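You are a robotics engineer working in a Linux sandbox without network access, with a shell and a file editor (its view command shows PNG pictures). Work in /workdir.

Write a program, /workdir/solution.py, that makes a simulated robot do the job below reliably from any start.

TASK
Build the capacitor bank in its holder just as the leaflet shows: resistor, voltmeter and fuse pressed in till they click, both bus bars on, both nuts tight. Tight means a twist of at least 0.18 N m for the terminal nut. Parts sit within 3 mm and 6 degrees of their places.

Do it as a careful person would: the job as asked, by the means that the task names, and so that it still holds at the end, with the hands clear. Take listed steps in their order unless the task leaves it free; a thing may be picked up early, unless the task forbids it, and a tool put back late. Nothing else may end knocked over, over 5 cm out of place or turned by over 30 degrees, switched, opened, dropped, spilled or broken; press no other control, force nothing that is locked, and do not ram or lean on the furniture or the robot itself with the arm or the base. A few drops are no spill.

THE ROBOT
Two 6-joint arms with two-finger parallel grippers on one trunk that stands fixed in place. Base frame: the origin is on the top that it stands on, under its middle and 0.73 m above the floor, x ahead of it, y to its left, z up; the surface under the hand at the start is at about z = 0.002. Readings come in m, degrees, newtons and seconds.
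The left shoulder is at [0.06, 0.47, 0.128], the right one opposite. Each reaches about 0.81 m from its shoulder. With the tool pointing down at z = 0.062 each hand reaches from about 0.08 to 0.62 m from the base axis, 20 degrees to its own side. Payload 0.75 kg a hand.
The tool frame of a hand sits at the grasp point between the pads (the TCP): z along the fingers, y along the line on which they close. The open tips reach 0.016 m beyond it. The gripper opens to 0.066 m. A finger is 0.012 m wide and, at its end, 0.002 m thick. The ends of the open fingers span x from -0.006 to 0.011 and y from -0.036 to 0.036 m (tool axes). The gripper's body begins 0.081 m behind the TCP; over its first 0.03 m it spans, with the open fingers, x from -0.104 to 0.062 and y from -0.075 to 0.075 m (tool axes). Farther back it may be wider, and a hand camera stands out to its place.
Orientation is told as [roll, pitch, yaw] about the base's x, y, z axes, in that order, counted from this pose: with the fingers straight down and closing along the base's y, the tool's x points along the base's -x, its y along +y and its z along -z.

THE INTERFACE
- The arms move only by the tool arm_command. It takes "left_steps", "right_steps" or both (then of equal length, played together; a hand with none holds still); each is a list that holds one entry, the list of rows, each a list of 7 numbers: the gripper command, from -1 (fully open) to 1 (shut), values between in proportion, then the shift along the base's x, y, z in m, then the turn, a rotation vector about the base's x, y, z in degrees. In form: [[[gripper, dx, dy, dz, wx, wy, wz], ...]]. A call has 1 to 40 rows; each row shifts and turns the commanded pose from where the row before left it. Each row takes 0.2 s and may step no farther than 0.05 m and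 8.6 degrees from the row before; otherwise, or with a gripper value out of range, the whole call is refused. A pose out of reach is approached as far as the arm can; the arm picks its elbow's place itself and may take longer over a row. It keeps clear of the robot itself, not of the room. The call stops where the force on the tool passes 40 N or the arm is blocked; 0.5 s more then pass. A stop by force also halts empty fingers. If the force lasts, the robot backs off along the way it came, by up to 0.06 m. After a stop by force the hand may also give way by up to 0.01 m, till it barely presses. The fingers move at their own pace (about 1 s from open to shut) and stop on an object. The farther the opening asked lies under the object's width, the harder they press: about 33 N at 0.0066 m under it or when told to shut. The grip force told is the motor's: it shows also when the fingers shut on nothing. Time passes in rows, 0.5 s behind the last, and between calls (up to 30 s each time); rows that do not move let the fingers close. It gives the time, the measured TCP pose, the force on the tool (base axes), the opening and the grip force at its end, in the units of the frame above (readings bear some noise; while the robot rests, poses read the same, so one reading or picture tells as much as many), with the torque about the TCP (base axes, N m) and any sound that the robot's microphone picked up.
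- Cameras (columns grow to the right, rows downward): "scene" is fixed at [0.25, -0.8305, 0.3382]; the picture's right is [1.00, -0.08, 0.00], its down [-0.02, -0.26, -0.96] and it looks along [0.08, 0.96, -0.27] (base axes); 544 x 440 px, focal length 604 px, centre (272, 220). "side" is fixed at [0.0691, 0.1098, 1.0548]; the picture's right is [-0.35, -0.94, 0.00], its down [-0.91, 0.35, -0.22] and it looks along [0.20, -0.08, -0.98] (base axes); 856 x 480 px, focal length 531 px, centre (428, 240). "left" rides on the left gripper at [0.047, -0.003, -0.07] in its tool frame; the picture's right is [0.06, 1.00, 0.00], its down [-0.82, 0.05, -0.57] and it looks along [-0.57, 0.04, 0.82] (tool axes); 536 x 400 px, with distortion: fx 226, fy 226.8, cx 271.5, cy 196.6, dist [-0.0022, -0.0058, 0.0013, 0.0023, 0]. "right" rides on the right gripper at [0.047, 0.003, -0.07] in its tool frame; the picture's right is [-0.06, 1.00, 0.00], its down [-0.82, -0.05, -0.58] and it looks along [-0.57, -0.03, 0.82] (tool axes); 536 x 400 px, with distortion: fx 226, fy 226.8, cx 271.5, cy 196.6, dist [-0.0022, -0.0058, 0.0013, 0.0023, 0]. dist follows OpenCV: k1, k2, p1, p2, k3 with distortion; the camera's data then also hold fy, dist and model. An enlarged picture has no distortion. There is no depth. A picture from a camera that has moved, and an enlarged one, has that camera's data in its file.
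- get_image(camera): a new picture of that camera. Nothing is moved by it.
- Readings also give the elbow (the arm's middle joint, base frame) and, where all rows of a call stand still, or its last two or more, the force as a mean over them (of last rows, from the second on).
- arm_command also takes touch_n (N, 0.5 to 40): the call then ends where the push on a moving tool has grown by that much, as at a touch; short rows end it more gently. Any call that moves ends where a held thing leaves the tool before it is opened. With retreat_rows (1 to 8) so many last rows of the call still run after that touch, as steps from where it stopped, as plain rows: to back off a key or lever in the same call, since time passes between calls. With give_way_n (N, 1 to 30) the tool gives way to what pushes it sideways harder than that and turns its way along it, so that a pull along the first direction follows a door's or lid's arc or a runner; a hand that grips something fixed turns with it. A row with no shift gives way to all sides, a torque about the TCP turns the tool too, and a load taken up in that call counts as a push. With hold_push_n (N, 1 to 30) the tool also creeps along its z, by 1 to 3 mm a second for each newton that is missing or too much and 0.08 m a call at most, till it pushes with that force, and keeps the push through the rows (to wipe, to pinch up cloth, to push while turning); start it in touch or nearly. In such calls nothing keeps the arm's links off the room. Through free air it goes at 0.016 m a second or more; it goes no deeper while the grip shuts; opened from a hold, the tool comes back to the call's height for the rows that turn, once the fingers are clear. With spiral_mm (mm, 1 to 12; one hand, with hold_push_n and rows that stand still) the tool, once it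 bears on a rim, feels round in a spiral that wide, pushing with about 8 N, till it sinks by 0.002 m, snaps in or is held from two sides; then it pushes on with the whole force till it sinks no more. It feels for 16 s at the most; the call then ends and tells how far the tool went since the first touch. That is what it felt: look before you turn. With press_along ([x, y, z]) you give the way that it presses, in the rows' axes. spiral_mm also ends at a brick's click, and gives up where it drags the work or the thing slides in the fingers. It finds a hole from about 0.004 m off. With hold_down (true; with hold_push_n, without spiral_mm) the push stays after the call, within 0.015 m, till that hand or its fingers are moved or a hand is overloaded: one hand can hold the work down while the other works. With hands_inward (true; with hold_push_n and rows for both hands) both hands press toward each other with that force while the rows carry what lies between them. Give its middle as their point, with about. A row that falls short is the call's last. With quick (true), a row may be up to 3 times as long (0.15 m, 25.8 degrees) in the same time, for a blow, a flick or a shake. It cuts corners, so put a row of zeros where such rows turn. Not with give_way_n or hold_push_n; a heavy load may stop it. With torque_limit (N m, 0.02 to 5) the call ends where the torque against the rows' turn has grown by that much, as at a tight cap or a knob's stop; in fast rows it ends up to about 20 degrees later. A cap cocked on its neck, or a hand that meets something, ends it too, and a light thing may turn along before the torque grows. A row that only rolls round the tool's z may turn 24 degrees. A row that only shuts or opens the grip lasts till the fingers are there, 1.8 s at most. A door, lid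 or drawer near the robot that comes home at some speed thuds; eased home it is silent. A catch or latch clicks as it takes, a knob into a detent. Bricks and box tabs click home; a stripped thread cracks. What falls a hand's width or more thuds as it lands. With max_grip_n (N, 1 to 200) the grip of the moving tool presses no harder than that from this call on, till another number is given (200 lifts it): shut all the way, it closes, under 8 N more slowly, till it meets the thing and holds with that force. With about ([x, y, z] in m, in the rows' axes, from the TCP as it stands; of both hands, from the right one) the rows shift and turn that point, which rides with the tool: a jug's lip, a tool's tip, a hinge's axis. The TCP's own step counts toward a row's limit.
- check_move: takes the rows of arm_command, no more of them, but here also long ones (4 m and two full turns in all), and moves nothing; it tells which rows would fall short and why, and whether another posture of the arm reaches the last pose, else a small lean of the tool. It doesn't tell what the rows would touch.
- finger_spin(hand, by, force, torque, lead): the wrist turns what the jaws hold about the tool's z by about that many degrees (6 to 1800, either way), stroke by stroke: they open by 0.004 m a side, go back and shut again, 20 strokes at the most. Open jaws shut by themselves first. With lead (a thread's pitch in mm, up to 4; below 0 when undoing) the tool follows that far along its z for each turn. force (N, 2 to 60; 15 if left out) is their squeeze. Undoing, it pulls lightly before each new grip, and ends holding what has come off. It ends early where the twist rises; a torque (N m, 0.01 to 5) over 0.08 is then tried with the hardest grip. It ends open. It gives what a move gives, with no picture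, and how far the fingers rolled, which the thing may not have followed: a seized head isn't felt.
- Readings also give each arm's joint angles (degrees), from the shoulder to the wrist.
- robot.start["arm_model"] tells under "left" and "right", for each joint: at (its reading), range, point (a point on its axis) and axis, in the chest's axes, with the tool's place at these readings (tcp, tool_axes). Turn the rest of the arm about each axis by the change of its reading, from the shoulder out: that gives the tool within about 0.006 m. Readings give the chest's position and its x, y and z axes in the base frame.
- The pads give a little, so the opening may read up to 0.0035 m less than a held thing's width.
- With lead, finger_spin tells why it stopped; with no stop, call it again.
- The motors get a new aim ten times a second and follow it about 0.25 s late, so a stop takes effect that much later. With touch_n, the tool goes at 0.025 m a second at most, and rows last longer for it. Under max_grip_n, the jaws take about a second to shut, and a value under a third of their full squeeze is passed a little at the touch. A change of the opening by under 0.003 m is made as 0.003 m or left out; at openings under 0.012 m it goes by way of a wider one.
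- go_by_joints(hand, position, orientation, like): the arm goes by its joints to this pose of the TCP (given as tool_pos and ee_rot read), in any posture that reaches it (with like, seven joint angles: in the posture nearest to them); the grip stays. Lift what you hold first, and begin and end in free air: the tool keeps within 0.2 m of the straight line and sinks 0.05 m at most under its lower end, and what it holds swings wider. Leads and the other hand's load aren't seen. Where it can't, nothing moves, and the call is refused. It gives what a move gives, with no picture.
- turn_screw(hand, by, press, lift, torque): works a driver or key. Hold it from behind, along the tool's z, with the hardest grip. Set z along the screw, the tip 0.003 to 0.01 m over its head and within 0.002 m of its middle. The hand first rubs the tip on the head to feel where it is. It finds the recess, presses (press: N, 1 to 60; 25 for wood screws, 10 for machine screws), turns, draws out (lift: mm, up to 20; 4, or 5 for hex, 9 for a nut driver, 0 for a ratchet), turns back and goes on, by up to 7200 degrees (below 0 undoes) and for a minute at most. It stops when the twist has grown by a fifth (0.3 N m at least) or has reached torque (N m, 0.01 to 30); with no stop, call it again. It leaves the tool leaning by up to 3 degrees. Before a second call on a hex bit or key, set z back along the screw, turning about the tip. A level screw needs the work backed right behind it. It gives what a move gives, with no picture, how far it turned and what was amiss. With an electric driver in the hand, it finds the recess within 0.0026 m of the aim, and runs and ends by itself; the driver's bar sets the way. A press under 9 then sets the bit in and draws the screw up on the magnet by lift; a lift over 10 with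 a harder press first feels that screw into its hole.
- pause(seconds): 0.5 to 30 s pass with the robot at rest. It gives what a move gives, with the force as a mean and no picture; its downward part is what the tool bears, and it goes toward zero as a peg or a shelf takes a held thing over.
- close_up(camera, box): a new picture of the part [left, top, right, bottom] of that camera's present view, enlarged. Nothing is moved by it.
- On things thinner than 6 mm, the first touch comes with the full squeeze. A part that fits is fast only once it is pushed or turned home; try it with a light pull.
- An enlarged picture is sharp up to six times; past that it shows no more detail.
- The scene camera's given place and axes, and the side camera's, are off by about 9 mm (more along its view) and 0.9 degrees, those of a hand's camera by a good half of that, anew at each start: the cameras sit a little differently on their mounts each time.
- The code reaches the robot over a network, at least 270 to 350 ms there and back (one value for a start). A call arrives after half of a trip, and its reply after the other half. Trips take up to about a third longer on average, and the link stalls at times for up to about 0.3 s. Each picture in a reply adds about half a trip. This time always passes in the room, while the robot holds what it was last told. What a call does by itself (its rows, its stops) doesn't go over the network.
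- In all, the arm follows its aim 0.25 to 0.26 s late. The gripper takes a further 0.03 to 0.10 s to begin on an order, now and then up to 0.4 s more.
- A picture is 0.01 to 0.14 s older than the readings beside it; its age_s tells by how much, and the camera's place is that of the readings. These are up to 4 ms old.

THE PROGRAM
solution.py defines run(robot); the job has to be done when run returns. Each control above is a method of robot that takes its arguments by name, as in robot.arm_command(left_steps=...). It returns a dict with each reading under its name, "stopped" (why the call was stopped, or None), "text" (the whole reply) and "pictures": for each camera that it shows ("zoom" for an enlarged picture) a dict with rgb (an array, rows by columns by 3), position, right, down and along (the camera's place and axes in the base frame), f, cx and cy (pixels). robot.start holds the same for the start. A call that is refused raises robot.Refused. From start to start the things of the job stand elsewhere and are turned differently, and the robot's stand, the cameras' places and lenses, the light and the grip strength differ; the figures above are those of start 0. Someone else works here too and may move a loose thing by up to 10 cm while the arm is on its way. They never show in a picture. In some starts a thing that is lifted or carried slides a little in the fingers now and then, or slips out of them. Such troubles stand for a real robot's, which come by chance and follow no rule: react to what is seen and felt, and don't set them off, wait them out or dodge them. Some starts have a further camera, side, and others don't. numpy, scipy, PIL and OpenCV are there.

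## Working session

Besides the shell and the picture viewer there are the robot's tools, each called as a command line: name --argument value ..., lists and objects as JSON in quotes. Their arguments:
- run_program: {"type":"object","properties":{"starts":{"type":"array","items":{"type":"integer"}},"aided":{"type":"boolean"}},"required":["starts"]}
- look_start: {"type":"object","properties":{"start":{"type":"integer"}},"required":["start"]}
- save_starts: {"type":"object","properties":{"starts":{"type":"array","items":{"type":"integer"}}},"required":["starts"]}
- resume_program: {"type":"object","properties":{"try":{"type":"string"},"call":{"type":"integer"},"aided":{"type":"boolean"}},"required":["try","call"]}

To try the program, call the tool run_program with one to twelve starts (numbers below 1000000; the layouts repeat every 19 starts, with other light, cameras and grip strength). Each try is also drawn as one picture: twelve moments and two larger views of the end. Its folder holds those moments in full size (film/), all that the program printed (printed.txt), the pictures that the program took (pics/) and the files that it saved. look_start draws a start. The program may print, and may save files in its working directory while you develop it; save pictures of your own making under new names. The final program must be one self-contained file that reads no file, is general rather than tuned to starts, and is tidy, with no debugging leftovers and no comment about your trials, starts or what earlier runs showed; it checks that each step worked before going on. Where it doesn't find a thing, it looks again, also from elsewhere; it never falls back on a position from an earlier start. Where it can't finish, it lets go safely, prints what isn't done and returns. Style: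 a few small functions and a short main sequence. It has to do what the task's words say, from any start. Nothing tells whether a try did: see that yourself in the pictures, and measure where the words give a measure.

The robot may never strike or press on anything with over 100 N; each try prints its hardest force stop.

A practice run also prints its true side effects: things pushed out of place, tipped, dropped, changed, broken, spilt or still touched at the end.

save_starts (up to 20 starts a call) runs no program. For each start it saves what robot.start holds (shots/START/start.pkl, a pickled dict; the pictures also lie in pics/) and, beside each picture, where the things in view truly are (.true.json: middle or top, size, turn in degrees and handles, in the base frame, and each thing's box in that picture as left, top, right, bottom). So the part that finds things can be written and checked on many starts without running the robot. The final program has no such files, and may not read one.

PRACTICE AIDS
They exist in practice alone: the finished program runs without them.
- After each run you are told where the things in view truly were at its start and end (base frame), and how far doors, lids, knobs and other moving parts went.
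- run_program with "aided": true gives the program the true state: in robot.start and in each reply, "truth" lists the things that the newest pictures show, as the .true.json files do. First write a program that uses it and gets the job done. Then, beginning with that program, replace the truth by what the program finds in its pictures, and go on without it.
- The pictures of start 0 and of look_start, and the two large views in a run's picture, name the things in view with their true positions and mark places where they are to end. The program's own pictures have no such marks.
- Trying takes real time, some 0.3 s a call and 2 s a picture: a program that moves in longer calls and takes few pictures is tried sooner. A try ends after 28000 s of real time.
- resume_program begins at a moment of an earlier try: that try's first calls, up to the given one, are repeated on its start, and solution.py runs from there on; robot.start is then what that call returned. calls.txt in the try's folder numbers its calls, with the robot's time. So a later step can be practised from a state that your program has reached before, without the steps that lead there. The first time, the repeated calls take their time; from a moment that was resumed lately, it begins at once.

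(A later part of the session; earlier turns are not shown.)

```bash
cd /workdir && cat src/s2_fit.py; cat dev/show.sh; cat dev/harness.py; cat dev/drops2.py; cat dev/t_full.py; cat dev/resume.txt
```

```text
# ---------------------------------------------------------------- fitting shapes to pictures

def features(rgb):
    """Two hue components and a weak brightness: shading and colour casts change them little."""
    r, g, b = np.moveaxis(np.asarray(rgb, np.float32), -1, 0)
    total = r + g + b + 24
    return np.stack([(r - g) / total, ((r + g) / 2 - b) / total, 0.2 * np.log(total)], -1)


def sample(image, pixels):
    grid = np.asarray(pixels, np.float32).reshape(len(pixels), -1, 2)
    return cv2.remap(image, grid, None, cv2.INTER_LINEAR, borderMode=cv2.BORDER_REPLICATE)


def doubled(x, y):
    """A direction as its double angle, so that opposite ones count the same."""
    return np.stack([x * x - y * y, 2 * x * y], -1)


def sharp_edges(rgb):
    """The direction across each sharp edge, whatever its colours; soft shadows give next to nothing."""
    fine, coarse = (cv2.GaussianBlur(rgb.astype(np.float32), (0, 0), sigma) for sigma in (1, 5))
    (fine_y, fine_x), (coarse_y, coarse_x) = (np.gradient(a, axis=(0, 1)) for a in (fine, coarse))
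    steep, slow = (fine_x ** 2 + fine_y ** 2).sum(-1), (coarse_x ** 2 + coarse_y ** 2).sum(-1)
    return doubled(fine_x, fine_y).sum(2) * ((1 - 1.8 * slow / (steep + 1)).clip(0) / (steep + 25))[..., None]


class View:
    """An undistorted picture and the pose of its camera."""

    def __init__(self, picture, camera):
        self.rgb, self.camera = picture["rgb"], camera
        self.f, self.centre = picture["f"], np.array([picture["cx"], picture["cy"]])
        self.size = np.array(self.rgb.shape[1::-1])
        self.features = features(cv2.GaussianBlur(self.rgb.astype(np.float32), (0, 0), 0.8))
        self.edges = sharp_edges(self.rgb)

    def project(self, points):
        local = carry(inv(self.camera), points)
        return self.f * local[..., :2] / np.maximum(local[..., 2:], 1e-3) + self.centre - 0.5

    def rays(self, pixels):
        pixels = np.atleast_2d(pixels)
        return np.c_[(pixels + 0.5 - self.centre) / self.f, np.ones(len(pixels))] @ self.camera[:3, :3].T

    def on_level(self, pixels, z):
        rays = self.rays(pixels)
        return self.camera[:3, 3] + rays * (z - self.camera[2, 3]) / np.minimum(rays[:, 2:], -1e-3)

    def inside(self, pixels, margin=2):
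        return np.all((pixels >= margin) & (pixels < self.size - margin - 1), axis=-1)

    def scale(self, point):
        """Pixels to the metre at this point."""
        return self.f / max(carry(inv(self.camera), point)[2], 0.08)

    def cast(self, pixels, scene):
        """Paint, depth and index in the scene of what each pixel should show ("" and -1: the ground)."""
        paints = np.full(len(pixels), "", "U8")
        depths, owners = np.full(len(pixels), np.inf), np.full(len(pixels), -1)
        rays = self.rays(pixels)
        for owner, (shape, T) in enumerate(scene):
            eye, local = carry(inv(T), self.camera[:3, 3]), rays @ T[:3, :3]
            to_camera = inv(self.camera) @ T
            for paint, corners, planes in shape.solids:
                seen = carry(to_camera, corners)
                near = np.arange(len(pixels))
                if seen[:, 2].min() > 1e-3:
                    outline = self.f * seen[:, :2] / seen[:, 2:] + self.centre
                    near = np.flatnonzero(np.all((pixels > outline.min(0) - 2) & (pixels < outline.max(0) + 2), 1))
                if len(near):
                    slope = local[near] @ planes[:, :3].T
                    t = -(planes[:, :3] @ eye + planes[:, 3]) / np.where(slope == 0, 1e-12, slope)
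                    enter, leave = np.where(slope < 0, t, 0).max(1), np.where(slope < 0, np.inf, t).min(1)
                    hit = (enter < leave) & (enter < depths[near])
                    paints[near[hit]], depths[near[hit]], owners[near[hit]] = paint, enter[hit], owner
        return paints, depths, owners


PAINT_FEATURES = {paint: features(rgb) for paint, rgb in PAINTS.items()}
PAINT_LOOKS = {paint: features([rgb, SHEENS.get(paint, rgb)]) for paint, rgb in PAINTS.items()}


def edge_normals(view, T, points, tangents):
    pixels = view.project(carry(T, points))
    along = view.project(carry(T, points + 1e-4 * tangents)) - pixels
    return pixels, along[:, ::-1] * (1, -1) / np.maximum(norm(along), 1e-9)[:, None]


def outline(view, shape, T, others, most=700):
    """The shape's edge points that part two paints in this view: points, tangents, inner and outer paint."""
    sight = shape.edges[:, :3] - carry(inv(T), view.camera[:3, 3])
    edges = shape.edges[(sight * shape.edges[:, 6:9]).sum(1) * (sight * shape.edges[:, 9:12]).sum(1) < 0]
    edges = edges[view.inside(view.project(carry(T, edges[:, :3])), 4)]
    edges = edges[::len(edges) // (2 * most) + 1]
    points, tangents = edges[:, :3], edges[:, 3:6]
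    pixels, normals = edge_normals(view, T, points, tangents)
    outward = view.project(carry(T, points + 1e-4 * (edges[:, 6:9] + edges[:, 9:12]))) - pixels
    sign = np.sign((outward * normals).sum(1))[:, None]
    probes = np.vstack([pixels + step * sign * normals for step in (-2.5, -0.4, 0.4, 2.5)])
    paints, depths, _ = (a.reshape(4, -1) for a in view.cast(probes, [(shape, T)] + others))
    own = np.array([shape.solids[int(i)][0] for i in edges[:, 12]], "U8")
    depth = carry(inv(view.camera) @ T, points)[:, 2]
    keep = ((paints[0] == own) & (paints[1] == own) & (paints[2] != own) & (paints[2] == paints[3])
            & (paints[2] != "any") & (depths[1] > depth - 0.006) & (depths[2] > depth - 0.001))
    return points[keep], (tangents * sign)[keep], own[keep], paints[2][keep]


def find_edges(view, T, edges, reach):
    """Where the expected step of colour lies across each edge point: offset (px), strength, pixels, normals."""
    points, tangents, inner, outer = edges
    pixels, normals = edge_normals(view, T, points, tangents)
    steps = np.arange(-int(reach) - 2, int(reach) + 3)
    probes = pixels[:, None] + steps[:, None] * normals[:, None]
    profile = sample(view.features, probes)
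    change = profile[:, :-2] - profile[:, 2:]
    behind = np.array([PAINT_FEATURES.get(paint, seen) for paint, seen in zip(outer, profile[:, -1])])
    looks = np.array([PAINT_LOOKS[paint] for paint in inner])
    wanted = looks - behind[:, None]
    wanted[np.isin(inner, ("black", "finger")) & (outer == ""), :, 2] = -0.15
    scores = np.einsum("nsk,nlk->lns", change, wanted / np.maximum(norm(wanted), 0.05)[..., None] ** 2)
    score = np.maximum(scores[0], scores[1] * np.exp(-(norm(profile[:, :-2] - looks[:, 1:]) / 0.15) ** 2))
    sharp = (sample(view.edges, probes[:, 1:-1]) * doubled(*normals.T)[:, None]).sum(-1)
    score = np.maximum(score, 0.3 * sharp)
    peaks = (score[:, 1:-1] >= score[:, :-2]) & (score[:, 1:-1] >= score[:, 2:])
    ranked = np.where(peaks, np.minimum(score[:, 1:-1], 0.5), 0) * np.exp(-0.7 * (steps[2:-2] / reach) ** 2)
    best, rows = ranked.argmax(1) + 1, np.arange(len(points))
    a, b, c = (score[rows, best + k] for k in (-1, 0, 1))
    offset = steps[best + 1] + np.clip(0.5 * (a - c) / np.minimum(a - 2 * b + c, -1e-6), -0.5, 0.5)
    return offset, np.clip((b - 0.06) / 0.12, 0, 1) * (ranked.max(1) > 0), pixels, normals


def seek(view, shape, T, plane, reach, degrees, others):
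    """T slid and turned within this plane (its x and y) to where its outline lies best along sharp edges."""
    points, tangents, _, _ = outline(view, shape, T, others, 100)
    if not len(points):
        return T
    step = max(1.2 * MM, reach / 8)
    lever = norm(carry(inv(plane) @ T, points)[:, :2]).max()
    turns = spin("z", np.linspace(-degrees, degrees, min(2 * int(degrees * DEG * lever / step) + 3, 61)))
    shifts = np.array([pose(shift) for shift in lattice((-reach, -reach, 0), (reach, reach, 0), step)])
    guesses = (plane @ shifts[:, None] @ turns @ inv(plane) @ T).reshape(-1, 4, 4)
    edges = cv2.GaussianBlur(view.edges, (0, 0), max(0.55 * step * view.scale(T[:3, 3]), 1))
    wanted = doubled(*edge_normals(view, T, points, tangents)[1].T)
    return guesses[(sample(edges, view.project(carry(guesses, points))) * wanted).sum((1, 2)).argmax()]


def locate(view, shape, T, plane, reach, degrees, spread, others):
    """The better of the fits from T itself and from the best place around it: its pose and found share."""
    near = fit([view], shape, T, spread, 0.004, others)[:2]
    if near[1] > 0.9:
        return near
    far = fit([view], shape, seek(view, shape, T, plane, reach, degrees, others), spread, 0.003, others)[:2]
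    return far if far[1] > near[1] + 0.03 else near


def fit(views, shape, T, spread, reach, others=()):
    """Move a shape onto its edges in the views, searching up to reach (m) away.

    spread: how far (3 x m, 3 x rad, in its own axes) it may lie from T.
    Returns the pose, the share of its outline that was found, and the information matrix.
    """
    prior, stiffness = T, np.diag(1 / np.square(spread))
    scales = [view.scale(T[:3, 3]) for view in views]
    for stage, shrink in enumerate((1, 0.7, 0.45, 0.25, 0.12, 0, 0)):
        if stage in (0, 2, 5):
            outlines = [outline(view, shape, T, list(others)) for view in views]
        found = []
        for view, edges, scale in zip(views, outlines, scales):
            if len(edges[0]):
                span = np.clip(reach * scale * shrink, 3, 60)
                offset, strength, pixels, normals = find_edges(view, T, edges, span)
                found.append((view, edges[0], pixels + offset[:, None] * normals, normals, strength, span))
        if not found:
            return T, 0.0, np.zeros((6, 6))
        for _ in range(3):
            error = twist(inv(prior) @ T)
            information, pull, share = np.zeros((6, 6)), -stiffness @ error, []
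            for view, points, targets, normals, strength, span in found:
                miss = ((targets - view.project(carry(T, points))) * normals).sum(1)
                weight = strength / (1 + (miss / (0.3 * span)) ** 2) ** 2 / (span * 0.7) ** 2
                slopes = edge_slopes(view, T, points, normals)
                information += slopes.T @ (weight[:, None] * slopes)
                pull += slopes.T @ (weight * miss)
                share.append(strength * (np.abs(miss) < 1.5))
            step = np.linalg.solve(information + stiffness, pull)
            T = T @ pose(step[:3], step[3:])
    return T, float(np.concatenate(share).mean()), information


def edge_slopes(view, T, points, normals):
    """How each edge point moves across its edge (px) with a small motion of the shape in its own axes."""
    to_camera = inv(view.camera) @ T
    local = carry(to_camera, points)
    across = np.c_[normals, -(normals * local[:, :2]).sum(1) / local[:, 2]] * (view.f / local[:, 2:])
    across = across @ to_camera[:3, :3]
    return np.c_[across, np.cross(points, across)]
#!/bin/bash
awk -v a=$2 -v b=$3 '{n=substr($0,2,index($0," ")>2?4:3)+0; if(n>=a&&n<=b)print}' /workdir/runs/$1/log.txt | grep -v 'stops so far' | sed -e 's/array//g; s/  */ /g' | cut -c1-${4:-170}; echo
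import pickle,time,glob,os,re,sys,traceback
np.set_printoptions(precision=1,suppress=True,linewidth=200)
LOG=open('log.txt','w',buffering=1)
def log(*a): print(f'[{SPY.n:3d} {SPY.t:6.1f}]',*a,file=LOG)
def six(T): t=twist(T); return np.r_[t[:3]*1000,t[3:]/DEG]
class Spy:
    def __init__(s): s.n=0; s.t=0; s.truth=[]; s.pic=0; s.known={}
    def bind(s,robot): s.robot=robot; s.start=robot.start; s.Refused=robot.Refused; s.t=robot.start['t']; s.truth=robot.start.get('truth',[]); s.watch(); return s
    def watch(s):
        for t in s.truth:
            if 'centre' in t and t['name'] not in('leaflet',):
                old=s.known.setdefault(t['name'],[]); c=np.array(t['centre']); key=(c,t['yaw'],t.get('tilt'))
                if not any(norm(o[0]-c)<.0025 and abs(wrapped(o[1]-t['yaw']))<6 for o in old):
                    old.append(key)
                    if s.t>105 and c[2]<.06 and not QUIET[0]: log('      TRUTH',t['name'],c*1000,t['yaw'],t.get('tilt'))
    def __getattr__(s,name):
        def call(**k):
            r=getattr(s.robot,name)(**k); s.n+=1; s.t=r.get('t',s.t); s.last=r
            if r.get('truth'): s.truth=r['truth']; s.watch()
            extra=[l for l in r['text'].splitlines() if not re.match(r'\s*(t:|(left|right)_(tool_pos|ee_rot|contact_force|moment|grip_width|finger_force|joint angles|elbow|mean force)|chest|truth|.*joints allow a turn|.*stops so far)',l)]
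            if name not in('close_up','get_image') and (r.get('stopped') or name!='arm_command' or len(extra)>0 or re.search('click|thud|sound|crack|heard',r['text'])): log('   *',name,r.get('stopped'),' / '.join(extra)[:600])
            return r
        return call
SPY=Spy()
def draw_fit(view,shape,T,others):
    img=view.rgb.copy(); e=outline(view,shape,T,list(others))
    if len(e[0]):
        off,st,px,n=find_edges(view,T,e,3)
        for p,s,o in zip(px,st,off): cv2.circle(img,tuple(p.round().astype(int).tolist()),1,(0,255,0) if s>0.5 and abs(o)<1.5 else (255,0,255),-1)
    return img
QUIET=[True]
def keep(view,shape,T,out,share,others,who,**more):
    name=next((k for k,v in SHAPES.items() if v is shape),'holder')
    os.makedirs('fits',exist_ok=True); f=f'fits/{SPY.n:03d}_{name[:5].replace(' ','_')}'
    while os.path.exists(f+'.pkl'): f+='x'
    cv2.imwrite(f+'.jpg',draw_fit(view,shape,out,others)[:,:,::-1])
    v=view; pickle.dump(dict(f=v.f,c=v.centre,cam=v.camera,name=name,T=T,out=out,share=share,who=who,png=cv2.imencode('.png',v.rgb)[1],others=[(next((k for k,q in SHAPES.items() if q is sh),'holder' if sh is HOLDER else round(2000*sh.solids[0][1][:,1].__abs__().min()+1.5,1)),P) for sh,P in others],**more),open(f+'.pkl','wb'))
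    log(f'  fit {who} {name} share {share:.2f} moved',six(inv(T)@out),'at',out[:3,3]*1000)
def caller():
    f=sys._getframe(2)
    while f.f_code.co_name in('settle','<listcomp>','<genexpr>','likeliest','identify'): f=f.f_back
    return f.f_code.co_name
_fit=fit
def fit(views,shape,T,spread,reach,others=()):
    out=_fit(views,shape,T,spread,reach,others)
    if not QUIET[0] and caller()=='place_seen': keep(views[0],shape,T,out[0],out[1],others,'place_seen')
    return out
_loc=locate
def locate(view,shape,T,plane,reach,degrees,spread,others):
    out=_loc(view,shape,T,plane,reach,degrees,spread,others); keep(view,shape,T,out[0],out[1],others,caller(),plane=plane,spread=spread); return out
_trim=Arm.trim
def trim(self,target,points):
    r=_trim(self,target,points); g=(carry(self.tool,points)-carry(target,points))*1000
    lag=(carry(tool_at(self.shoulder,self.aim),points)-carry(tool_at(self.shoulder,self.read),points)).mean(0)*1000
    log('    trim miss',g.mean(0),f'max {norm(g[:,:2]).max():.1f} rot',six(self.tool@inv(target))[3:],'z',round(carry(self.tool,points)[:,2].min()*1000,1),'lag',lag,'F',np.array(self.reply[self.name+'_contact_force']),f'short {r*1000:.1f}'); return r
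Arm.trim=trim
_so=Arm.set_opening
def set_opening(self,o):
    T=self.tool; _so(self,o); log(f'    opening {o*1000:.0f} -> {self.opening*1000:.1f} force',self.reply[self.name+'_finger_force'],'tool moved',six(inv(T)@self.tool))
Arm.set_opening=set_opening
def checkpoint(label,arms,bench,**more):
    st=dict(arms=[{k:v for k,v in a.__dict__.items() if k not in('robot','reply')} for a in arms],holder=bench.holder,parts=[(p.kind.name,{k:v for k,v in p.__dict__.items() if k!='kind'}) for p in bench.parts],n=SPY.n,more=more,lost=bench.lost,upset=bench.is_upset,mishaps=bench.mishaps)
    os.makedirs('ckpt',exist_ok=True); pickle.dump(st,open(f'ckpt/{SPY.n}.pkl','wb')); log('CHECKPOINT',label,'call',SPY.n)
def restore(robot):
    if robot.start['t']<5: return None
    path=open('/workdir/dev/resume.txt').read().split()[0]; st=pickle.load(open(path,'rb')); arms=[]
    for d in st['arms']:
        a=Arm.__new__(Arm); a.__dict__.update(d); a.__dict__.setdefault('clicks',0); a.robot=robot; a.reply=robot.start; arms.append(a)
    b=Bench(arms,st['holder'])
    for name,d in st['parts']:
        p=Part(KINDS[name],None); p.__dict__.update(d); b.parts.append(p)
    b.lost=st.get('lost'); b.is_upset=st.get('upset',False); b.mishaps=st.get('mishaps',[])
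    SPY.n=st['n']; return arms,b,st['more']
def lean(T): return round(np.degrees(np.arccos(min(1,-T[2,2])))*(1 if T[2,0]<0 else -1))
def describe(m): return f'{m.part.kind.name} cost {m.cost:.1f} {m.arm.name} lean {lean(m.part.pose@m.grasp)}>{lean(m.goal@m.grasp)} width {m.width*1000:.0f} from {m.part.middle*1000} to {m.goal[:3,3]*1000} place {m.place}'
def true_of(part):
    ts=[truth_part(t) for t in SPY.truth if NAMES.get(t['name'])==part.kind.name]
    if ts:
        t=min(ts,key=lambda t:norm(t.middle-part.middle)); return t.middle*1000,[(x['yaw'],x['tilt']) for x in SPY.truth if 'centre' in x and norm(np.array(x['centre'])-t.middle)<1e-4]
_ex=examine
def examine(bench,kind,T):
    p=_ex(bench,kind,T)
    log('EXAMINE',kind.name,carry(T,kind.middle)*1000,'->',*((p.middle*1000,round(heading(p.pose[:,2 if kind.name in('fuse','can') and abs(p.pose[2,2])<.5 else 0])),p.pose[2,:3],true_of(p)) if p else ['NO'])); return p
_lk=likest
def likest(*a):
    r=_lk(*a)
    if sys._getframe(2).f_code.co_name!='glimpses': log('  likest',[round(float(m),3) for _,m in r[:6]])
    return r
_gl=glimpses
def glimpses(bench,kind,*a):
    r=_gl(bench,kind,*a); log('GLIMPSES',kind.name,' '.join(f'({T[0,3]:.2f},{T[1,3]:.2f})' for T in r)); return r
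_hc=has_its_colour
def has_its_colour(*a):
    r=_hc(*a)
    if not r: log('  WRONG COLOUR')
    return r
_li=look_into
def look_into(bench,kind,goal):
    p=_li(bench,kind,goal); log('INTO',kind.name,*((six(inv(goal)@p.pose),'foot %.1f'%(1000*carry(inv(goal)@p.pose,kind.foot)[:,2].max()),true_of(p)) if p else ['NOT SEEN'])); return p

RNG=[None]; COUNT=collections.Counter(); DROP_P=0.33; DROP_MAX=1; DROP_KINDS=[k for k in KINDS if k!='can']; LAST_KIND='nut'
def rng_of(bench):
    if RNG[0] is None: RNG[0]=np.random.default_rng(int(abs(bench.holder[1,3])*1e7))
    return RNG[0]
_ct=carry_to
def carry_to(bench,move,goal):
    arm,kind=move.arm,move.part.kind; rng=rng_of(bench)
    if sys._getframe(1).f_code.co_name=='_br' or sys._getframe(1).f_code.co_name=='bring':
      if kind.name in DROP_KINDS and COUNT[kind.name]<DROP_MAX and rng.random()<DROP_P:
        COUNT[kind.name]+=1; u=rng.uniform(0.1,0.999); _f=Arm.follow
        def follow(self,path,rest=2,pace=.04):
            if self is not arm: return _f(self,path,rest,pace)
            way=[self.joints]+list(path); k=u*(len(way)-1); i=int(k)
            _c=Arm.command
            def command(self,aims,rest,**o):
                poses=tool_at(self.shoulder,np.vstack([self.aim]+list(aims)))
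                rows=np.c_[np.ones(len(poses)-1),np.diff(poses[:,:3,3],axis=0),twist(poses[1:]@inv(poses[:-1]))[:,3:]/DEG]
                rows[-2:,0]=1-2*min(self.opening+.012,.066)/.066
                for a in range(0,len(rows),40): r=self.robot.arm_command(**{self.name+'_steps':[rows[a:a+40].tolist()]})
                self.take(r)
            Arm.command=command
            try: _f(self,way[1:i+1]+[way[i]+(k-i)*(way[i+1]-way[i])],0,pace)
            finally: Arm.command=_c
            self.set_opening(min(self.opening+.008,.066)); self.set_opening(0)
            log('INDUCED DROP',kind.name,round(u,2),self.tool[:3,3]*1000); print('induced drop',kind.name); raise Trouble('induced drop')
        Arm.follow=follow
        try: _ct(bench,move,goal)
        finally: Arm.follow=_f
    _ct(bench,move,goal)
_br=bring
def bring(bench,move):
    arm=move.arm
    if move.part.kind.name=='can' and not COUNT['slide'] and move.part.is_upright and rng_of(bench).random()<0:
        COUNT['slide']+=1; arm.set_opening(.046); arm.follow([arm.reachable(raised(arm.tool,.019))],pace=.01); arm.set_opening(0); log('INDUCED SLIDE')
    _br(bench,move)
_in=install
def install(bench,kind):
    if list(KINDS).index(kind.name)>list(KINDS).index(LAST_KIND): raise Trouble('the test ends here')
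    _in(bench,kind)
def logged(step):
    def wrapper(bench,m):
        checkpoint(m.part.kind.name,bench.arms,bench); log('MOVE',describe(m))
        try: step(bench,m)
        except Exception as e:
            log('TROUBLE',repr(e),'hand',m.arm.tool[:3,3]*1000,'opening',m.arm.opening,'truth',true_of(m.part)); raise
        log('RESULT',six(inv(m.goal)@m.part.pose),true_of(m.part),'goal',carry(m.goal,m.part.kind.middle)*1000)
    return wrapper
put_aside,fit_in=logged(put_aside),logged(fit_in)
_fp=find_parts
def find_parts(bench):
    QUIET[0]=False; checkpoint('find',bench.arms,bench); _fp(bench); log('MISSING',[k.name for k in bench.missing()])
_ch=check_hold
def check_hold(m):
    _ch(m); log('held',six(m.part.held@m.grasp),m.arm.opening)
_pu=push
def push(arm,target,points,*a):
    r=_pu(arm,target,points,*a); log('  pushed',r,np.array(arm.miss(target,points))*1000); return r
_ro=Arm.roll
def roll(self,*a,**k):
    _ro(self,*a,**k); log('    roll',a,self.tool[:3,3]*1000,'j6 %.1f'%self.joints[5],'M',self.reply[self.name+'_moment'][2],self.opening,[(t['centre'][2],t['yaw']) for t in SPY.truth if t['name']=='terminal nut' and norm(np.array(t['centre'])-self.tool[:3,3])<.04])
Arm.roll=roll
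_run=run
def run(robot):
    global calibrate,Bench,Arm,install
    robot=SPY.bind(robot); st=restore(robot); t0=time.process_time()
    try:
        if not st: return _run(robot)
        arms,bench,more=st; QUIET[0]=False
        try:
            for kind in KINDS.values():
                while bench.free_places(kind): install(bench,kind)
        except Trouble as e: print('GAVE UP',e)
        for a in arms: park(a)
    finally:
        import resource; log('END cpu',round(time.process_time()-t0),'rss',resource.getrusage(0).ru_maxrss//1000)
_hcg=has_caught
def has_caught(arm):
    r=_hcg(arm); log('CAUGHT',r); return r
_let=lettering
def lettering(*a):
    r=_let(*a)
    if r: log('  lettering %.3f'%r)
    return r
/workdir/runs/025_start110/ckpt/514.pkl
```

```bash
cd /workdir && ls runs | tail -30; grep -E "MOVE|TROUBLE|RESULT|EXAMINE|INDUCED|GLIMPS|TRUTH|INTO|MISSING|likest" runs/033_start224/log.txt | sed -e 's/array//g; s/  */ /g' | cut -c1-230 | sed -n '1,200p' | tail -130
```

```text
028_start146
028_start147
028_start148
028_start149
028_start150
028_start151
029_start200
029_start201
029_start202
029_start203
029_start204
029_start205
029_start206
029_start207
029_start208
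029_start209
030_start207
032_start207
033_start210
033_start211
033_start212
033_start213
033_start214
033_start215
033_start216
033_start217
033_start218
033_start219
033_start220
033_start224
[180 401.7] TRUTH voltmeter [314. -40. 36.] -90.0 1
[182 404.3] TRUTH voltmeter [315. -40. 31.] -90.0 1
[184 407.1] TRUTH voltmeter [314. -40. 26.] -90.0 1
[185 408.6] TRUTH voltmeter [314. -40. 23.] -90.0 1
[190 415.8] RESULT [0. 0. 0. 0. 0. 0.] (([314., -40., 22.]), [(-90.0, 0)]) goal [313.7 -40.6 22.3]
[190 415.8] MOVE fuse cost 9.1 left lean -30>60 width 18 from [263.5 51.7 13.2] to [ 150. -100. 1.] place None
[199 443.6] TRUTH fuse cartridge [264. 53. 11.] -1.0 90
[200 445.4] TRUTH fuse cartridge [264. 55. 33.] -58.0 91
[202 447.6] TRUTH fuse cartridge [254. -11. 18.] -116.0 180
[204 450.8] INDUCED DROP fuse 0.52 [256.2 35.3 123.8]
[204 450.8] TROUBLE Trouble('induced drop') hand [256.2 35.3 123.8] opening 0.0 truth (([254., -11., 18.]), [(-116.0, 180)])
[209 460.4] GLIMPSES fuse (0.25,-0.01) (0.36,-0.41) (0.52,-0.18)
[211 464.9] likest [0.833, 0.793, 0.756, 0.746, 0.73, 0.708]
[211 464.9] likest [0.9, 0.807]
[211 464.9] EXAMINE fuse [252.5 -11. 16.8] -> [254.9 -11.5 22.3] 0 [-0. 0. -1.] (([254., -11., 18.]), [(-116.0, 180)])
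[213 468.1] likest [0.828, 0.79, 0.761, 0.737, 0.719, 0.71]
[213 468.1] likest [0.891, 0.803]
[213 468.1] EXAMINE fuse [254.9 -11.5 22.3] -> [254.9 -11.1 21.9] 0 [-0. 0. -1.] (([254., -11., 18.]), [(-116.0, 180)])
[213 468.1] MISSING []
[213 468.1] MOVE fuse cost 15.0 right lean -10>-10 width 18 from [254.9 -11.1 21.9] to [ 150. -100. 33.] place None
[224 520.4] TRUTH fuse cartridge [253. -12. 36.] -116.0 179
[228 527.8] TRUTH fuse cartridge [152. -97. 29.] -61.0 177
[230 530.3] TRUTH fuse cartridge [152. -98. 26.] -61.0 177
[231 531.6] TRUTH fuse cartridge [151. -98. 22.] -61.0 177
[232 533.1] TRUTH fuse cartridge [151. -98. 19.] -61.0 178
[233 534.5] TRUTH fuse cartridge [151. -98. 16.] -61.0 178
[241 545.4] likest [0.705, 0.677, 0.667, 0.658, 0.619, 0.617]
[241 545.4] likest [0.84, 0.534]
[241 545.4] EXAMINE fuse [150.3 -98.5 19.7] -> [151.5 -97.9 18.6] 0 [-0. -0. -1.] (([151., -97., 16.]), [(-62.0, 180)])
[243 548.5] likest [0.71, 0.68, 0.675, 0.663, 0.628, 0.62]
[243 548.5] likest [0.842, 0.546]
[243 548.5] EXAMINE fuse [151.5 -97.9 18.6] -> [151.3 -98. 18.9] 0 [-0. 0. -1.] (([151., -97., 16.]), [(-62.0, 180)])
[243 548.5] RESULT [ 1.2 -0.3 -2.7 0.6 0.7 0.8] (([151., -97., 16.]), [(-62.0, 180)]) goal [ 150. -100. 17.]
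[243 548.5] MOVE fuse cost 15.0 right lean -20>-20 width 18 from [151.3 -98. 18.9] to [ 150. -100. 33.] place None
[253 594.2] TRUTH fuse cartridge [149. -99. 37.] -62.0 180
[257 601.7] TRUTH fuse cartridge [150. -95. 31.] -1.0 175
[259 603.9] TRUTH fuse cartridge [149. -97. 28.] -1.0 175
[260 605.3] TRUTH fuse cartridge [150. -98. 25.] -1.0 176
[261 606.7] TRUTH fuse cartridge [150. -98. 21.] -2.0 176
[263 609.4] TRUTH fuse cartridge [149. -99. 16.] -2.0 176
[271 620.1] likest [0.71, 0.687, 0.676, 0.663, 0.627, 0.62]
[271 620.1] likest [0.84, 0.543]
[271 620.1] EXAMINE fuse [148.4 -99.4 19.8] -> [149.5 -99. 19.6] 0 [-0. -0. -1.] (([149., -98., 16.]), [(-2.0, 180)])
[273 623.2] likest [0.713, 0.684, 0.677, 0.659, 0.63, 0.623]
[273 623.2] likest [0.843, 0.54]
[273 623.2] EXAMINE fuse [149.5 -99. 19.6] -> [149. -99.4 19. ] 0 [-0. 0. -1.] (([149., -98., 16.]), [(-2.0, 180)])
[273 623.2] RESULT [-0.2 -1.7 -2.8 0.2 -0.3 0.4] (([149., -98., 16.]), [(-2.0, 180)]) goal [ 150. -100. 17.]
[273 623.2] MOVE fuse cost 15.0 right lean -20>-20 width 18 from [149. -99.4 19. ] to [ 150. -100. 33.] place None
[284 670.2] TRUTH fuse cartridge [ 146. -100. 38.] -2.0 180
[288 677.7] TRUTH fuse cartridge [150. -97. 29.] 59.0 175
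[290 680.1] TRUTH fuse cartridge [149. -97. 26.] 58.0 175
[291 681.5] TRUTH fuse cartridge [150. -98. 23.] 58.0 175
[293 684.2] TRUTH fuse cartridge [ 149. -100. 17.] 58.0 175
[296 688.5] TRUTH fuse cartridge [150. -97. 16.] 57.0 177
[302 696.2] likest [0.711, 0.685, 0.676, 0.662, 0.627, 0.619]
[302 696.2] likest [0.839, 0.542]
[302 696.2] EXAMINE fuse [149. -98.8 19.4] -> [149.5 -98.3 18.3] 0 [-0. -0. -1.] (([149., -97., 16.]), [(57.0, 180)])
[304 699.2] likest [0.706, 0.678, 0.67, 0.656, 0.625, 0.618]
[304 699.2] likest [0.832, 0.53]
[304 699.2] EXAMINE fuse [149.5 -98.3 18.3] -> [149.9 -98.5 19.7] 0 [-0. -0. -1.] (([149., -97., 16.]), [(57.0, 180)])
[304 699.2] RESULT [ 0.6 -1.3 -2.4 0.5 -0. 0.9] (([149., -97., 16.]), [(57.0, 180)]) goal [ 150. -100. 17.]
[304 699.2] MOVE fuse cost 15.0 right lean -21>-20 width 18 from [149.9 -98.5 19.7] to [ 150. -100. 33.] place None
[314 744.6] TRUTH fuse cartridge [ 147. -101. 39.] 56.0 179
[318 752.1] TRUTH fuse cartridge [151. -95. 28.] 117.0 178
[320 754.3] TRUTH fuse cartridge [150. -97. 24.] 117.0 177
[321 755.7] TRUTH fuse cartridge [150. -98. 20.] 117.0 178
[323 758.6] TRUTH fuse cartridge [151. -98. 16.] 117.0 178
[331 769.3] likest [0.705, 0.679, 0.668, 0.656, 0.622, 0.617]
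[331 769.3] likest [0.839, 0.538]
[331 769.3] EXAMINE fuse [150.3 -99. 19.7] -> [151.5 -99.1 20.3] 0 [-0. -0. -1.] (([150., -97., 16.]), [(116.0, 180)])
[333 772.6] likest [0.712, 0.685, 0.675, 0.664, 0.628, 0.624]
[333 772.6] likest [0.838, 0.544]
[333 772.6] EXAMINE fuse [151.5 -99.1 20.3] -> [150.5 -98.4 18.3] 0 [-0. -0. -1.] (([150., -97., 16.]), [(116.0, 180)])
[333 772.6] RESULT [ 1. -0.3 -2.7 -0.1 -0.1 0.3] (([150., -97., 16.]), [(116.0, 180)]) goal [ 150. -100. 17.]
[333 772.6] MOVE fuse cost 15.0 right lean -20>-20 width 18 from [150.5 -98.4 18.3] to [ 150. -100. 33.] place None
[343 817.7] TRUTH fuse cartridge [ 148. -103. 36.] 116.0 179
[347 825.2] TRUTH fuse cartridge [151. -94. 32.] 177.0 175
[349 827.6] TRUTH fuse cartridge [150. -97. 28.] 176.0 175
[350 829.0] TRUTH fuse cartridge [ 149. -100. 24.] 176.0 175
[351 830.4] TRUTH fuse cartridge [149. -99. 21.] 176.0 176
[352 831.8] TRUTH fuse cartridge [149. -99. 18.] 176.0 176
[361 844.6] likest [0.714, 0.687, 0.676, 0.676, 0.631, 0.62]
[361 844.6] likest [0.844, 0.573]
[361 844.6] EXAMINE fuse [148.9 -99.9 19.7] -> [149. -99.3 18.3] 0 [-0. 0. -1.] (([149., -98., 16.]), [(175.0, 180)])
[363 847.6] likest [0.719, 0.688, 0.683, 0.683, 0.631, 0.627]
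[363 847.6] likest [0.847, 0.579]
[363 847.6] EXAMINE fuse [149. -99.3 18.3] -> [149.2 -99.4 18.5] 0 [-0. 0. -1.] (([149., -98., 16.]), [(175.0, 180)])
[363 847.6] RESULT [-0.5 -0.9 -2.7 0.2 -0.2 0.4] (([149., -98., 16.]), [(175.0, 180)]) goal [ 150. -100. 17.]
[363 847.6] MOVE fuse cost 15.0 right lean -20>-20 width 18 from [149.2 -99.4 18.5] to [ 150. -100. 33.] place None
[373 893.3] TRUTH fuse cartridge [ 148. -101. 37.] 175.0 179
[377 900.7] TRUTH fuse cartridge [150. -96. 28.] -124.0 175
[380 904.4] TRUTH fuse cartridge [ 149. -100. 20.] -124.0 175
[382 907.0] TRUTH fuse cartridge [150. -99. 17.] -125.0 176
[386 912.4] TRUTH fuse cartridge [150. -96. 16.] -127.0 178
[391 919.7] likest [0.7, 0.674, 0.668, 0.66, 0.623, 0.617]
[391 919.7] likest [0.836, 0.534]
[391 919.7] EXAMINE fuse [149.4 -98.4 19.6] -> [150. -97.8 18.3] 0 [-0. -0. -1.] (([150., -96., 16.]), [(-127.0, 180)])
[393 922.8] likest [0.709, 0.681, 0.672, 0.663, 0.627, 0.621]
[393 922.8] likest [0.833, 0.535]
[393 922.8] EXAMINE fuse [150. -97.8 18.3] -> [150. -97.7 18.7] 0 [-0. -0. -1.] (([150., -96., 16.]), [(-127.0, 180)])
[393 922.8] RESULT [ 1.2 -1.2 -2.6 0.3 -0.5 0.7] (([150., -96., 16.]), [(-127.0, 180)]) goal [ 150. -100. 17.]
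[393 922.8] MOVE fuse cost 15.0 right lean -20>-20 width 18 from [150. -97.7 18.7] to [ 150. -100. 33.] place None
[403 968.5] TRUTH fuse cartridge [ 149. -100. 38.] -127.0 180
[408 977.0] TRUTH fuse cartridge [150. -96. 27.] -66.0 174
[410 979.8] TRUTH fuse cartridge [150. -97. 21.] -67.0 175
[411 981.1] TRUTH fuse cartridge [150. -98. 18.] -67.0 175
[420 994.0] likest [0.717, 0.689, 0.678, 0.665, 0.629, 0.621]
[420 994.0] likest [0.839, 0.546]
[420 994.0] EXAMINE fuse [148.7 -99.2 19.7] -> [149.5 -99. 19.4] -7 [-0. -0. -1.] (([149., -97., 16.]), [(-67.0, 180)])
[422 997.0] likest [0.71, 0.687, 0.673, 0.662, 0.625, 0.624]
[422 997.0] likest [0.837, 0.534]
[422 997.0] EXAMINE fuse [149.5 -99. 19.4] -> [149.2 -98.6 18.6] 0 [-0. -0. -1.] (([149., -97., 16.]), [(-67.0, 180)])
[422 997.0] RESULT [ 0.1 -1.5 -2.7 0.1 -0.2 0.2] (([149., -97., 16.]), [(-67.0, 180)]) goal [ 150. -100. 17.]
[422 997.0] MOVE fuse cost 15.0 right lean -20>-20 width 18 from [149.2 -98.6 18.6] to [ 150. -100. 33.] place None
[436 1049.8] TRUTH fuse cartridge [150. -96. 28.] -7.0 178
[438 1052.1] TRUTH fuse cartridge [151. -97. 25.] -7.0 178
[443 1059.2] TRUTH fuse cartridge [151. -97. 16.] -8.0 179
[449 1066.9] likest [0.716, 0.685, 0.682, 0.68, 0.628, 0.627]
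[449 1066.9] likest [0.844, 0.575]
[449 1066.9] EXAMINE fuse [150.3 -98.8 20. ] -> [150.8 -98.1 18.9] 0 [-0. 0. -1.] (([151., -97., 16.]), [(-8.0, 180)])
[451 1070.0] likest [0.719, 0.686, 0.683, 0.682, 0.631, 0.625]
[451 1070.0] likest [0.844, 0.579]
[451 1070.0] EXAMINE fuse [150.8 -98.1 18.9] -> NO
[451 1070.0] RESULT [ 1.2 -0.3 -3. 0.1 -0.3 0.5] (([151., -97., 16.]), [(-8.0, 180)]) goal [ 150. -100. 17.]
[451 1070.0] MOVE fuse cost 15.0 right lean -20>-20 width 18 from [150.8 -98.1 18.9] to [ 150. -100. 33.] place None
[462 1117.0] TRUTH fuse cartridge [ 149. -101. 34.] -11.0 177
[466 1124.5] TRUTH fuse cartridge [152. -96. 26.] 49.0 175
[468 1126.9] TRUTH fuse cartridge [151. -97. 23.] 49.0 175
[469 1128.3] TRUTH fuse cartridge [151. -98. 20.] 49.0 175
[471 1130.9] TRUTH fuse cartridge [151. -98. 16.] 48.0 176
```

```bash
cd /workdir && grep -E "MOVE|TROUBLE|RESULT|EXAMINE|INDUCED|GLIMPS|TRUTH|INTO|MISSING|\*" runs/033_start214/log.txt | grep -v "stops so far" | sed -e 's/array//g; s/  */ /g' | cut -c1-210 | awk '/INDUCED DROP fuse/{f=1} f' | head -70
```

```text
[263 606.0] INDUCED DROP fuse 0.69 [336.3 90.7 126.1]
[263 606.0] TROUBLE Trouble('induced drop') hand [336.3 90.7 126.1] opening 0.0 truth (([374., 40., 19.]), [(27.0, 90)])
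[268 617.7] GLIMPSES fuse (0.31,-0.37) (0.36,0.06)
[271 626.9] EXAMINE fuse [ 327.5 -366.2 9.7] -> NO
[273 631.8] EXAMINE fuse [370.3 41.3 17.9] -> [370.1 41. 21.1] -61 [-0. 1. -0.] (([374., 40., 19.]), [(27.0, 90)])
[275 635.0] EXAMINE fuse [370.1 41. 21.1] -> [370.1 41. 20.8] -61 [-0. 1. -0.] (([374., 40., 19.]), [(27.0, 90)])
[275 635.0] MISSING []
[275 635.0] MOVE fuse cost 22.8 right lean 51>-40 width 18 from [370.1 41. 20.8] to [ 245. -130. 1.] place None
[285 668.5] TROUBLE Trouble("something is in the hand's way") hand [374.3 30.7 38.6] opening 0.0295 truth (([374., 40., 19.]), [(27.0, 90)])
[285 668.5] MOVE fuse cost 23.0 left lean -1>0 width 18 from [370.7 41.2 20.1] to [227.7 104.3 10. ] place None
[297 710.2] TROUBLE Trouble("something is in the hand's way") hand [376.1 34.9 41.1] opening 0.0343 truth (([374., 40., 19.]), [(27.0, 90)])
[297 710.2] MOVE fuse cost 25.2 right lean -40>50 width 18 from [369.3 42.5 20.6] to [ 245. -130. 1.] place None
[309 751.4] TROUBLE Trouble("something is in the hand's way") hand [376.8 27.2 36.1] opening 0.0299 truth (([374., 40., 19.]), [(27.0, 90)])
[309 751.4] MOVE fuse cost 24.5 right lean -40>50 width 18 from [370. 41.6 21. ] to [ 245. -120. 1.] place None
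[321 788.4] TRUTH fuse cartridge [376. 40. 19.] 34.0 90
[322 790.2] TRUTH fuse cartridge [373. 38. 37.] 34.0 90
[323 790.2] TROUBLE Trouble('the fuse is not seen in the hand') hand [375.5 27.5 51. ] opening 0.0165 truth (([373., 38., 37.]), [(34.0, 90)])
[325 793.5] TRUTH fuse cartridge [376. 40. 35.] 34.0 91
[327 796.0] TRUTH fuse cartridge [377. 40. 32.] 34.0 91
[328 797.2] TRUTH fuse cartridge [375. 41. 27.] 34.0 91
[341 823.5] GLIMPSES fuse (0.31,-0.37) (0.36,-0.37)
[344 834.4] EXAMINE fuse [ 328.7 -365.1 9.9] -> NO
[358 865.2] GLIMPSES fuse (0.36,0.06) (0.33,-0.36) (0.34,-0.35) (0.38,0.03) (0.41,-0.31) (0.46,-0.31) (0.33,-0.31)
[360 871.6] EXAMINE fuse [371.1 42.2 19.2] -> [372.5 41.2 20.5] -58 [ 0. 1. -0.] (([376., 40., 19.]), [(32.0, 90)])
[362 874.6] EXAMINE fuse [372.5 41.2 20.5] -> [372.3 40.7 20.4] -57 [ 0. 1. -0.] (([376., 40., 19.]), [(32.0, 90)])
[362 874.6] MISSING []
[362 874.6] MOVE fuse cost 25.5 right lean 51>-40 width 18 from [372.3 40.7 20.4] to [ 245. -120. 1.] place None
[373 915.3] TROUBLE Trouble("something is in the hand's way") hand [382.5 28.7 37.9] opening 0.0339 truth (([376., 40., 19.]), [(32.0, 90)])
[373 915.3] MOVE fuse cost 24.4 left lean -1>0 width 18 from [373.4 40.6 20. ] to [227.5 15.9 10. ] place None
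[384 957.4] TROUBLE Trouble("something is in the hand's way") hand [378.4 34.5 40.7] opening 0.0341 truth (([376., 40., 19.]), [(32.0, 90)])
[384 957.4] MOVE fuse cost 26.7 left lean 0>0 width 18 from [371.5 42.3 20.4] to [219. 89.3 10. ] place None
[394 990.8] TROUBLE Trouble("something is in the hand's way") hand [376.4 35.8 40.7] opening 0.0339 truth (([376., 40., 19.]), [(32.0, 90)])
[394 990.8] MOVE fuse cost 27.2 right lean -40>50 width 18 from [371.6 42.1 20.5] to [ 245. -130. 1.] place None
[407 1038.8] TROUBLE Lost('the fingers missed the fuse') hand [386.7 28.2 33.6] opening 0.0253 truth (([376., 40., 19.]), [(37.0, 90)])
[414 1057.4] GLIMPSES fuse (0.35,-0.37) (0.36,-0.37)
[417 1066.5] EXAMINE fuse [ 339.3 -367.7 9.9] -> NO
[431 1095.1] GLIMPSES fuse (0.36,0.06) (0.36,0.05) (0.33,-0.36) (0.32,-0.36) (0.38,0.04) (0.46,-0.31) (0.38,0.47)
[433 1101.6] EXAMINE fuse [371.6 41.7 18.9] -> [371.7 41.6 19.7] -50 [-0. 1. -0.] (([376., 40., 19.]), [(38.0, 90)])
[435 1104.8] EXAMINE fuse [371.7 41.6 19.7] -> [372. 40.9 20.9] -51 [ 0. 1. -0.] (([376., 40., 19.]), [(38.0, 90)])
[435 1104.8] MISSING []
[435 1104.8] MOVE fuse cost 24.2 right lean 51>-40 width 18 from [372. 40.9 20.9] to [ 245. -120. 1.] place None
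[445 1145.2] TROUBLE Trouble("something is in the hand's way") hand [385.8 29.6 37.4] opening 0.0326 truth (([376., 40., 19.]), [(38.0, 90)])
[445 1145.2] MOVE fuse cost 25.7 left lean -1>0 width 18 from [373.3 40.9 19.9] to [228.9 15.2 10. ] place None
[456 1185.8] TROUBLE Trouble("something is in the hand's way") hand [377.3 35.3 41. ] opening 0.0341 truth (([376., 40., 19.]), [(38.0, 90)])
[456 1185.8] MOVE fuse cost 28.3 left lean 0>0 width 18 from [371.4 42.4 20.3] to [229. 15.2 10. ] place None
[466 1216.3] TROUBLE Trouble("something is in the hand's way") hand [375.2 34.6 40.5] opening 0.0339 truth (([376., 40., 19.]), [(38.0, 90)])
[466 1216.3] MOVE fuse cost 28.0 right lean -40>50 width 18 from [371.1 42.5 20.6] to [ 245. -120. 1.] place None
[480 1265.7] TROUBLE Lost('the fingers missed the fuse') hand [387.9 29.6 33.7] opening 0.0262 truth (([376., 40., 19.]), [(39.0, 90)])
[487 1284.4] GLIMPSES fuse (0.31,-0.37) (0.36,-0.37)
[490 1293.9] EXAMINE fuse [ 328.8 -365.2 10.1] -> NO
[504 1324.6] GLIMPSES fuse (0.38,0.03) (0.36,0.05) (0.33,-0.36) (0.38,0.04) (0.32,-0.36) (0.46,-0.31)
[506 1330.9] EXAMINE fuse [379.1 34.3 26.8] -> [371.8 41.7 20. ] -49 [-0. 1. -0.] (([376., 40., 19.]), [(39.0, 90)])
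[508 1334.1] EXAMINE fuse [371.8 41.7 20. ] -> [372. 41.6 20. ] -47 [-0. 1. -0.] (([376., 40., 19.]), [(39.0, 90)])
[508 1334.1] MISSING []
[508 1334.1] MOVE fuse cost 27.8 left lean -1>0 width 18 from [372. 41.6 20. ] to [231.5 105.6 10. ] place None
[519 1376.1] TROUBLE Trouble("something is in the hand's way") hand [376.9 36. 40.3] opening 0.0341 truth (([376., 40., 19.]), [(39.0, 90)])
[519 1376.1] MOVE fuse cost 29.4 right lean 50>-40 width 18 from [371.5 42.4 20.4] to [ 245. -130. 1.] place None
[530 1414.8] TROUBLE Trouble("something is in the hand's way") hand [380. 30.8 41.5] opening 0.029 truth (([376., 40., 19.]), [(39.0, 90)])
[530 1414.8] MOVE fuse cost 27.7 left lean 0>0 width 18 from [372.8 41.8 19.7] to [229.5 15. 10. ] place None
[541 1454.3] TROUBLE Trouble("something is in the hand's way") hand [377.2 37.1 41. ] opening 0.0341 truth (([376., 40., 19.]), [(39.0, 90)])
```

```bash
cd /workdir && for s in 218 220; do echo == $s; grep -E "MOVE|TROUBLE|RESULT|EXAMINE|INDUCED|GLIMPS|TRUTH|INTO|MISSING|\* arm_command [^N]" runs/033_start$s/log.txt | sed -e 's/array//g; s/  */ /g' | cut -c1-230 | grep -B8 -A6 -E "\* arm_command.*force" | head -60; done
```

```text
== 218
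[670 1342.5] MISSING []
[670 1342.5] MOVE can cost 2.8 left lean -20>-20 width 40 from [200.9 377.9 37.7] to [367.4 -65.6 10. ] place 2
[696 1396.1] TRUTH can capacitor [369. -67. 56.] -90.0 1
[697 1397.6] TRUTH can capacitor [369. -67. 51.] -90.0 1
[698 1399.0] TRUTH can capacitor [369. -67. 45.] -90.0 0
[705 1409.3] INTO can [-0.7 0.1 0.8 -0.3 -0. 0. ] foot 0.9 (([369., -67., 45.]), [(-90.0, 0)])
[705 1409.3] RESULT [0.8 0.5 1.1 0.2 0.1 0.1] (([369., -67., 45.]), [(-90.0, 0)]) goal [364.4 -65.6 45.3]
[705 1409.3] MOVE can cost 3.8 left lean -38>50 width 40 from [182.9 180.4 22.2] to [ 222.4 -101.5 1. ] place None
[710 1425.3] * arm_command stopped in row 7 (left hand): the force on the tool passed its limit at 43 N (the readings are from after the stop); the commanded pose is now the measured one stopped in row 7 (left hand): the force on 
[710 1425.3] TROUBLE Trouble('the left hand was stopped on its way (stopped in row 7 (left hand): the force on the tool passed its limit at 43 N (the readings are from after the stop); the commanded pose is now the measured one)')
[710 1425.3] MOVE can cost 4.1 left lean 49>-40 width 40 from [183. 180.3 22. ] to [ 222.4 -101.5 1. ] place None
[720 1450.8] TRUTH can capacitor [191. 183. 43.] -113.0 89
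[725 1465.2] TRUTH can capacitor [ 231. -100. 50.] 118.0 2
[727 1467.5] TRUTH can capacitor [230. -99. 45.] 118.0 2
[729 1470.4] TRUTH can capacitor [230. -99. 42.] 119.0 1
--
[792 1574.1] INDUCED DROP black bar 0.76 [340.7 96.5 148.1]
[792 1574.1] TROUBLE Trouble('induced drop') hand [340.7 96.5 148.1] opening 0.0 truth (([319., 123., 14.]), [(60.0, 102)])
[797 1583.8] GLIMPSES black bar 
[810 1610.4] GLIMPSES black bar (0.30,0.12) (0.31,0.14) (0.29,0.12)
[813 1624.8] EXAMINE black bar [307.4 113.4 9.5] -> [312.7 122.6 13.8] -119 [ 0. -1. -0.] (([319., 123., 14.]), [(60.0, 102)])
[815 1629.4] EXAMINE black bar [312.7 122.6 13.8] -> [313.2 122.4 13.5] -119 [ 0. -1. -0.] (([319., 123., 14.]), [(60.0, 102)])
[815 1629.4] MISSING []
[815 1629.4] MOVE black bar cost 20.1 left lean -31>60 width 28 from [313.2 122.4 13.5] to [140. 100. 1.] place None
[820 1643.4] * arm_command stopped in row 7 (left hand): the force on the tool passed its limit at 44 N (the readings are from after the stop); the commanded pose is now the measured one stopped in row 7 (left hand): the force on 
[820 1643.4] TROUBLE Trouble('the left hand was stopped on its way (stopped in row 7 (left hand): the force on the tool passed its limit at 44 N (the readings are from after the stop); the commanded pose is now the measured one)')
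[820 1643.4] MOVE black bar cost 20.1 left lean -1>0 width 28 from [312.6 123. 11.4] to [163.3 131.7 8.5] place None
[829 1659.1] TRUTH black bus bar [317. 127. 32.] 60.0 103
[833 1666.0] TRUTH black bus bar [175. 122. 21.] 29.0 104
[835 1668.5] TRUTH black bus bar [176. 122. 17.] 29.0 104
[836 1670.0] TRUTH black bus bar [177. 121. 14.] 29.0 103
== 220
[147 358.8] TRUTH bleed resistor [ 181. -138. 16.] 78.0 91
[148 360.2] TRUTH bleed resistor [ 181. -137. 13.] 78.0 90
[149 361.6] TRUTH bleed resistor [ 181. -138. 10.] 78.0 90
[150 363.0] TRUTH bleed resistor [ 180. -136. 8.] 77.0 90
[158 372.9] EXAMINE resistor [ 180.5 -138.5 7.5] -> [ 180.4 -138.6 6.7] 76 [ 0. 1. -0.] (([ 181., -136., 8.]), [(77.0, 90)])
[160 376.3] EXAMINE resistor [ 180.4 -138.6 6.7] -> [ 180.2 -138.2 6.7] 76 [ 0. 1. -0.] (([ 181., -136., 8.]), [(77.0, 90)])
[160 376.3] RESULT [ 1.8 -0.9 0.1 1. -0.8 0.3] (([ 181., -136., 8.]), [(77.0, 90)]) goal [ 180. -140. 8.6]
[160 376.3] MOVE resistor cost 7.3 right lean -40>50 width 50 from [ 180.2 -138.2 6.7] to [ 180. -140. 1.] place None
[165 391.4] * arm_command stopped in row 3 (right hand): the force on the tool passed its limit at 50 N (the readings are from after the stop); the commanded pose is now the measured one stopped in row 3 (right hand): the force on
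[165 391.4] TROUBLE Trouble('the right hand was stopped on its way (stopped in row 3 (right hand): the force on the tool passed its limit at 50 N (the readings are from after the stop); the commanded pose is now the measured one)'
[165 391.4] MOVE resistor cost 8.0 right lean 51>-40 width 50 from [ 179.8 -138.5 7.2] to [ 235. -100. 1.] place None
[175 413.5] TRUTH bleed resistor [ 180. -137. 28.] 76.0 90
[179 423.4] TRUTH bleed resistor [236. -94. 26.] -30.0 1
[181 425.6] TRUTH bleed resistor [235. -95. 22.] -30.0 0
[182 426.9] TRUTH bleed resistor [235. -97. 17.] -29.0 1
```

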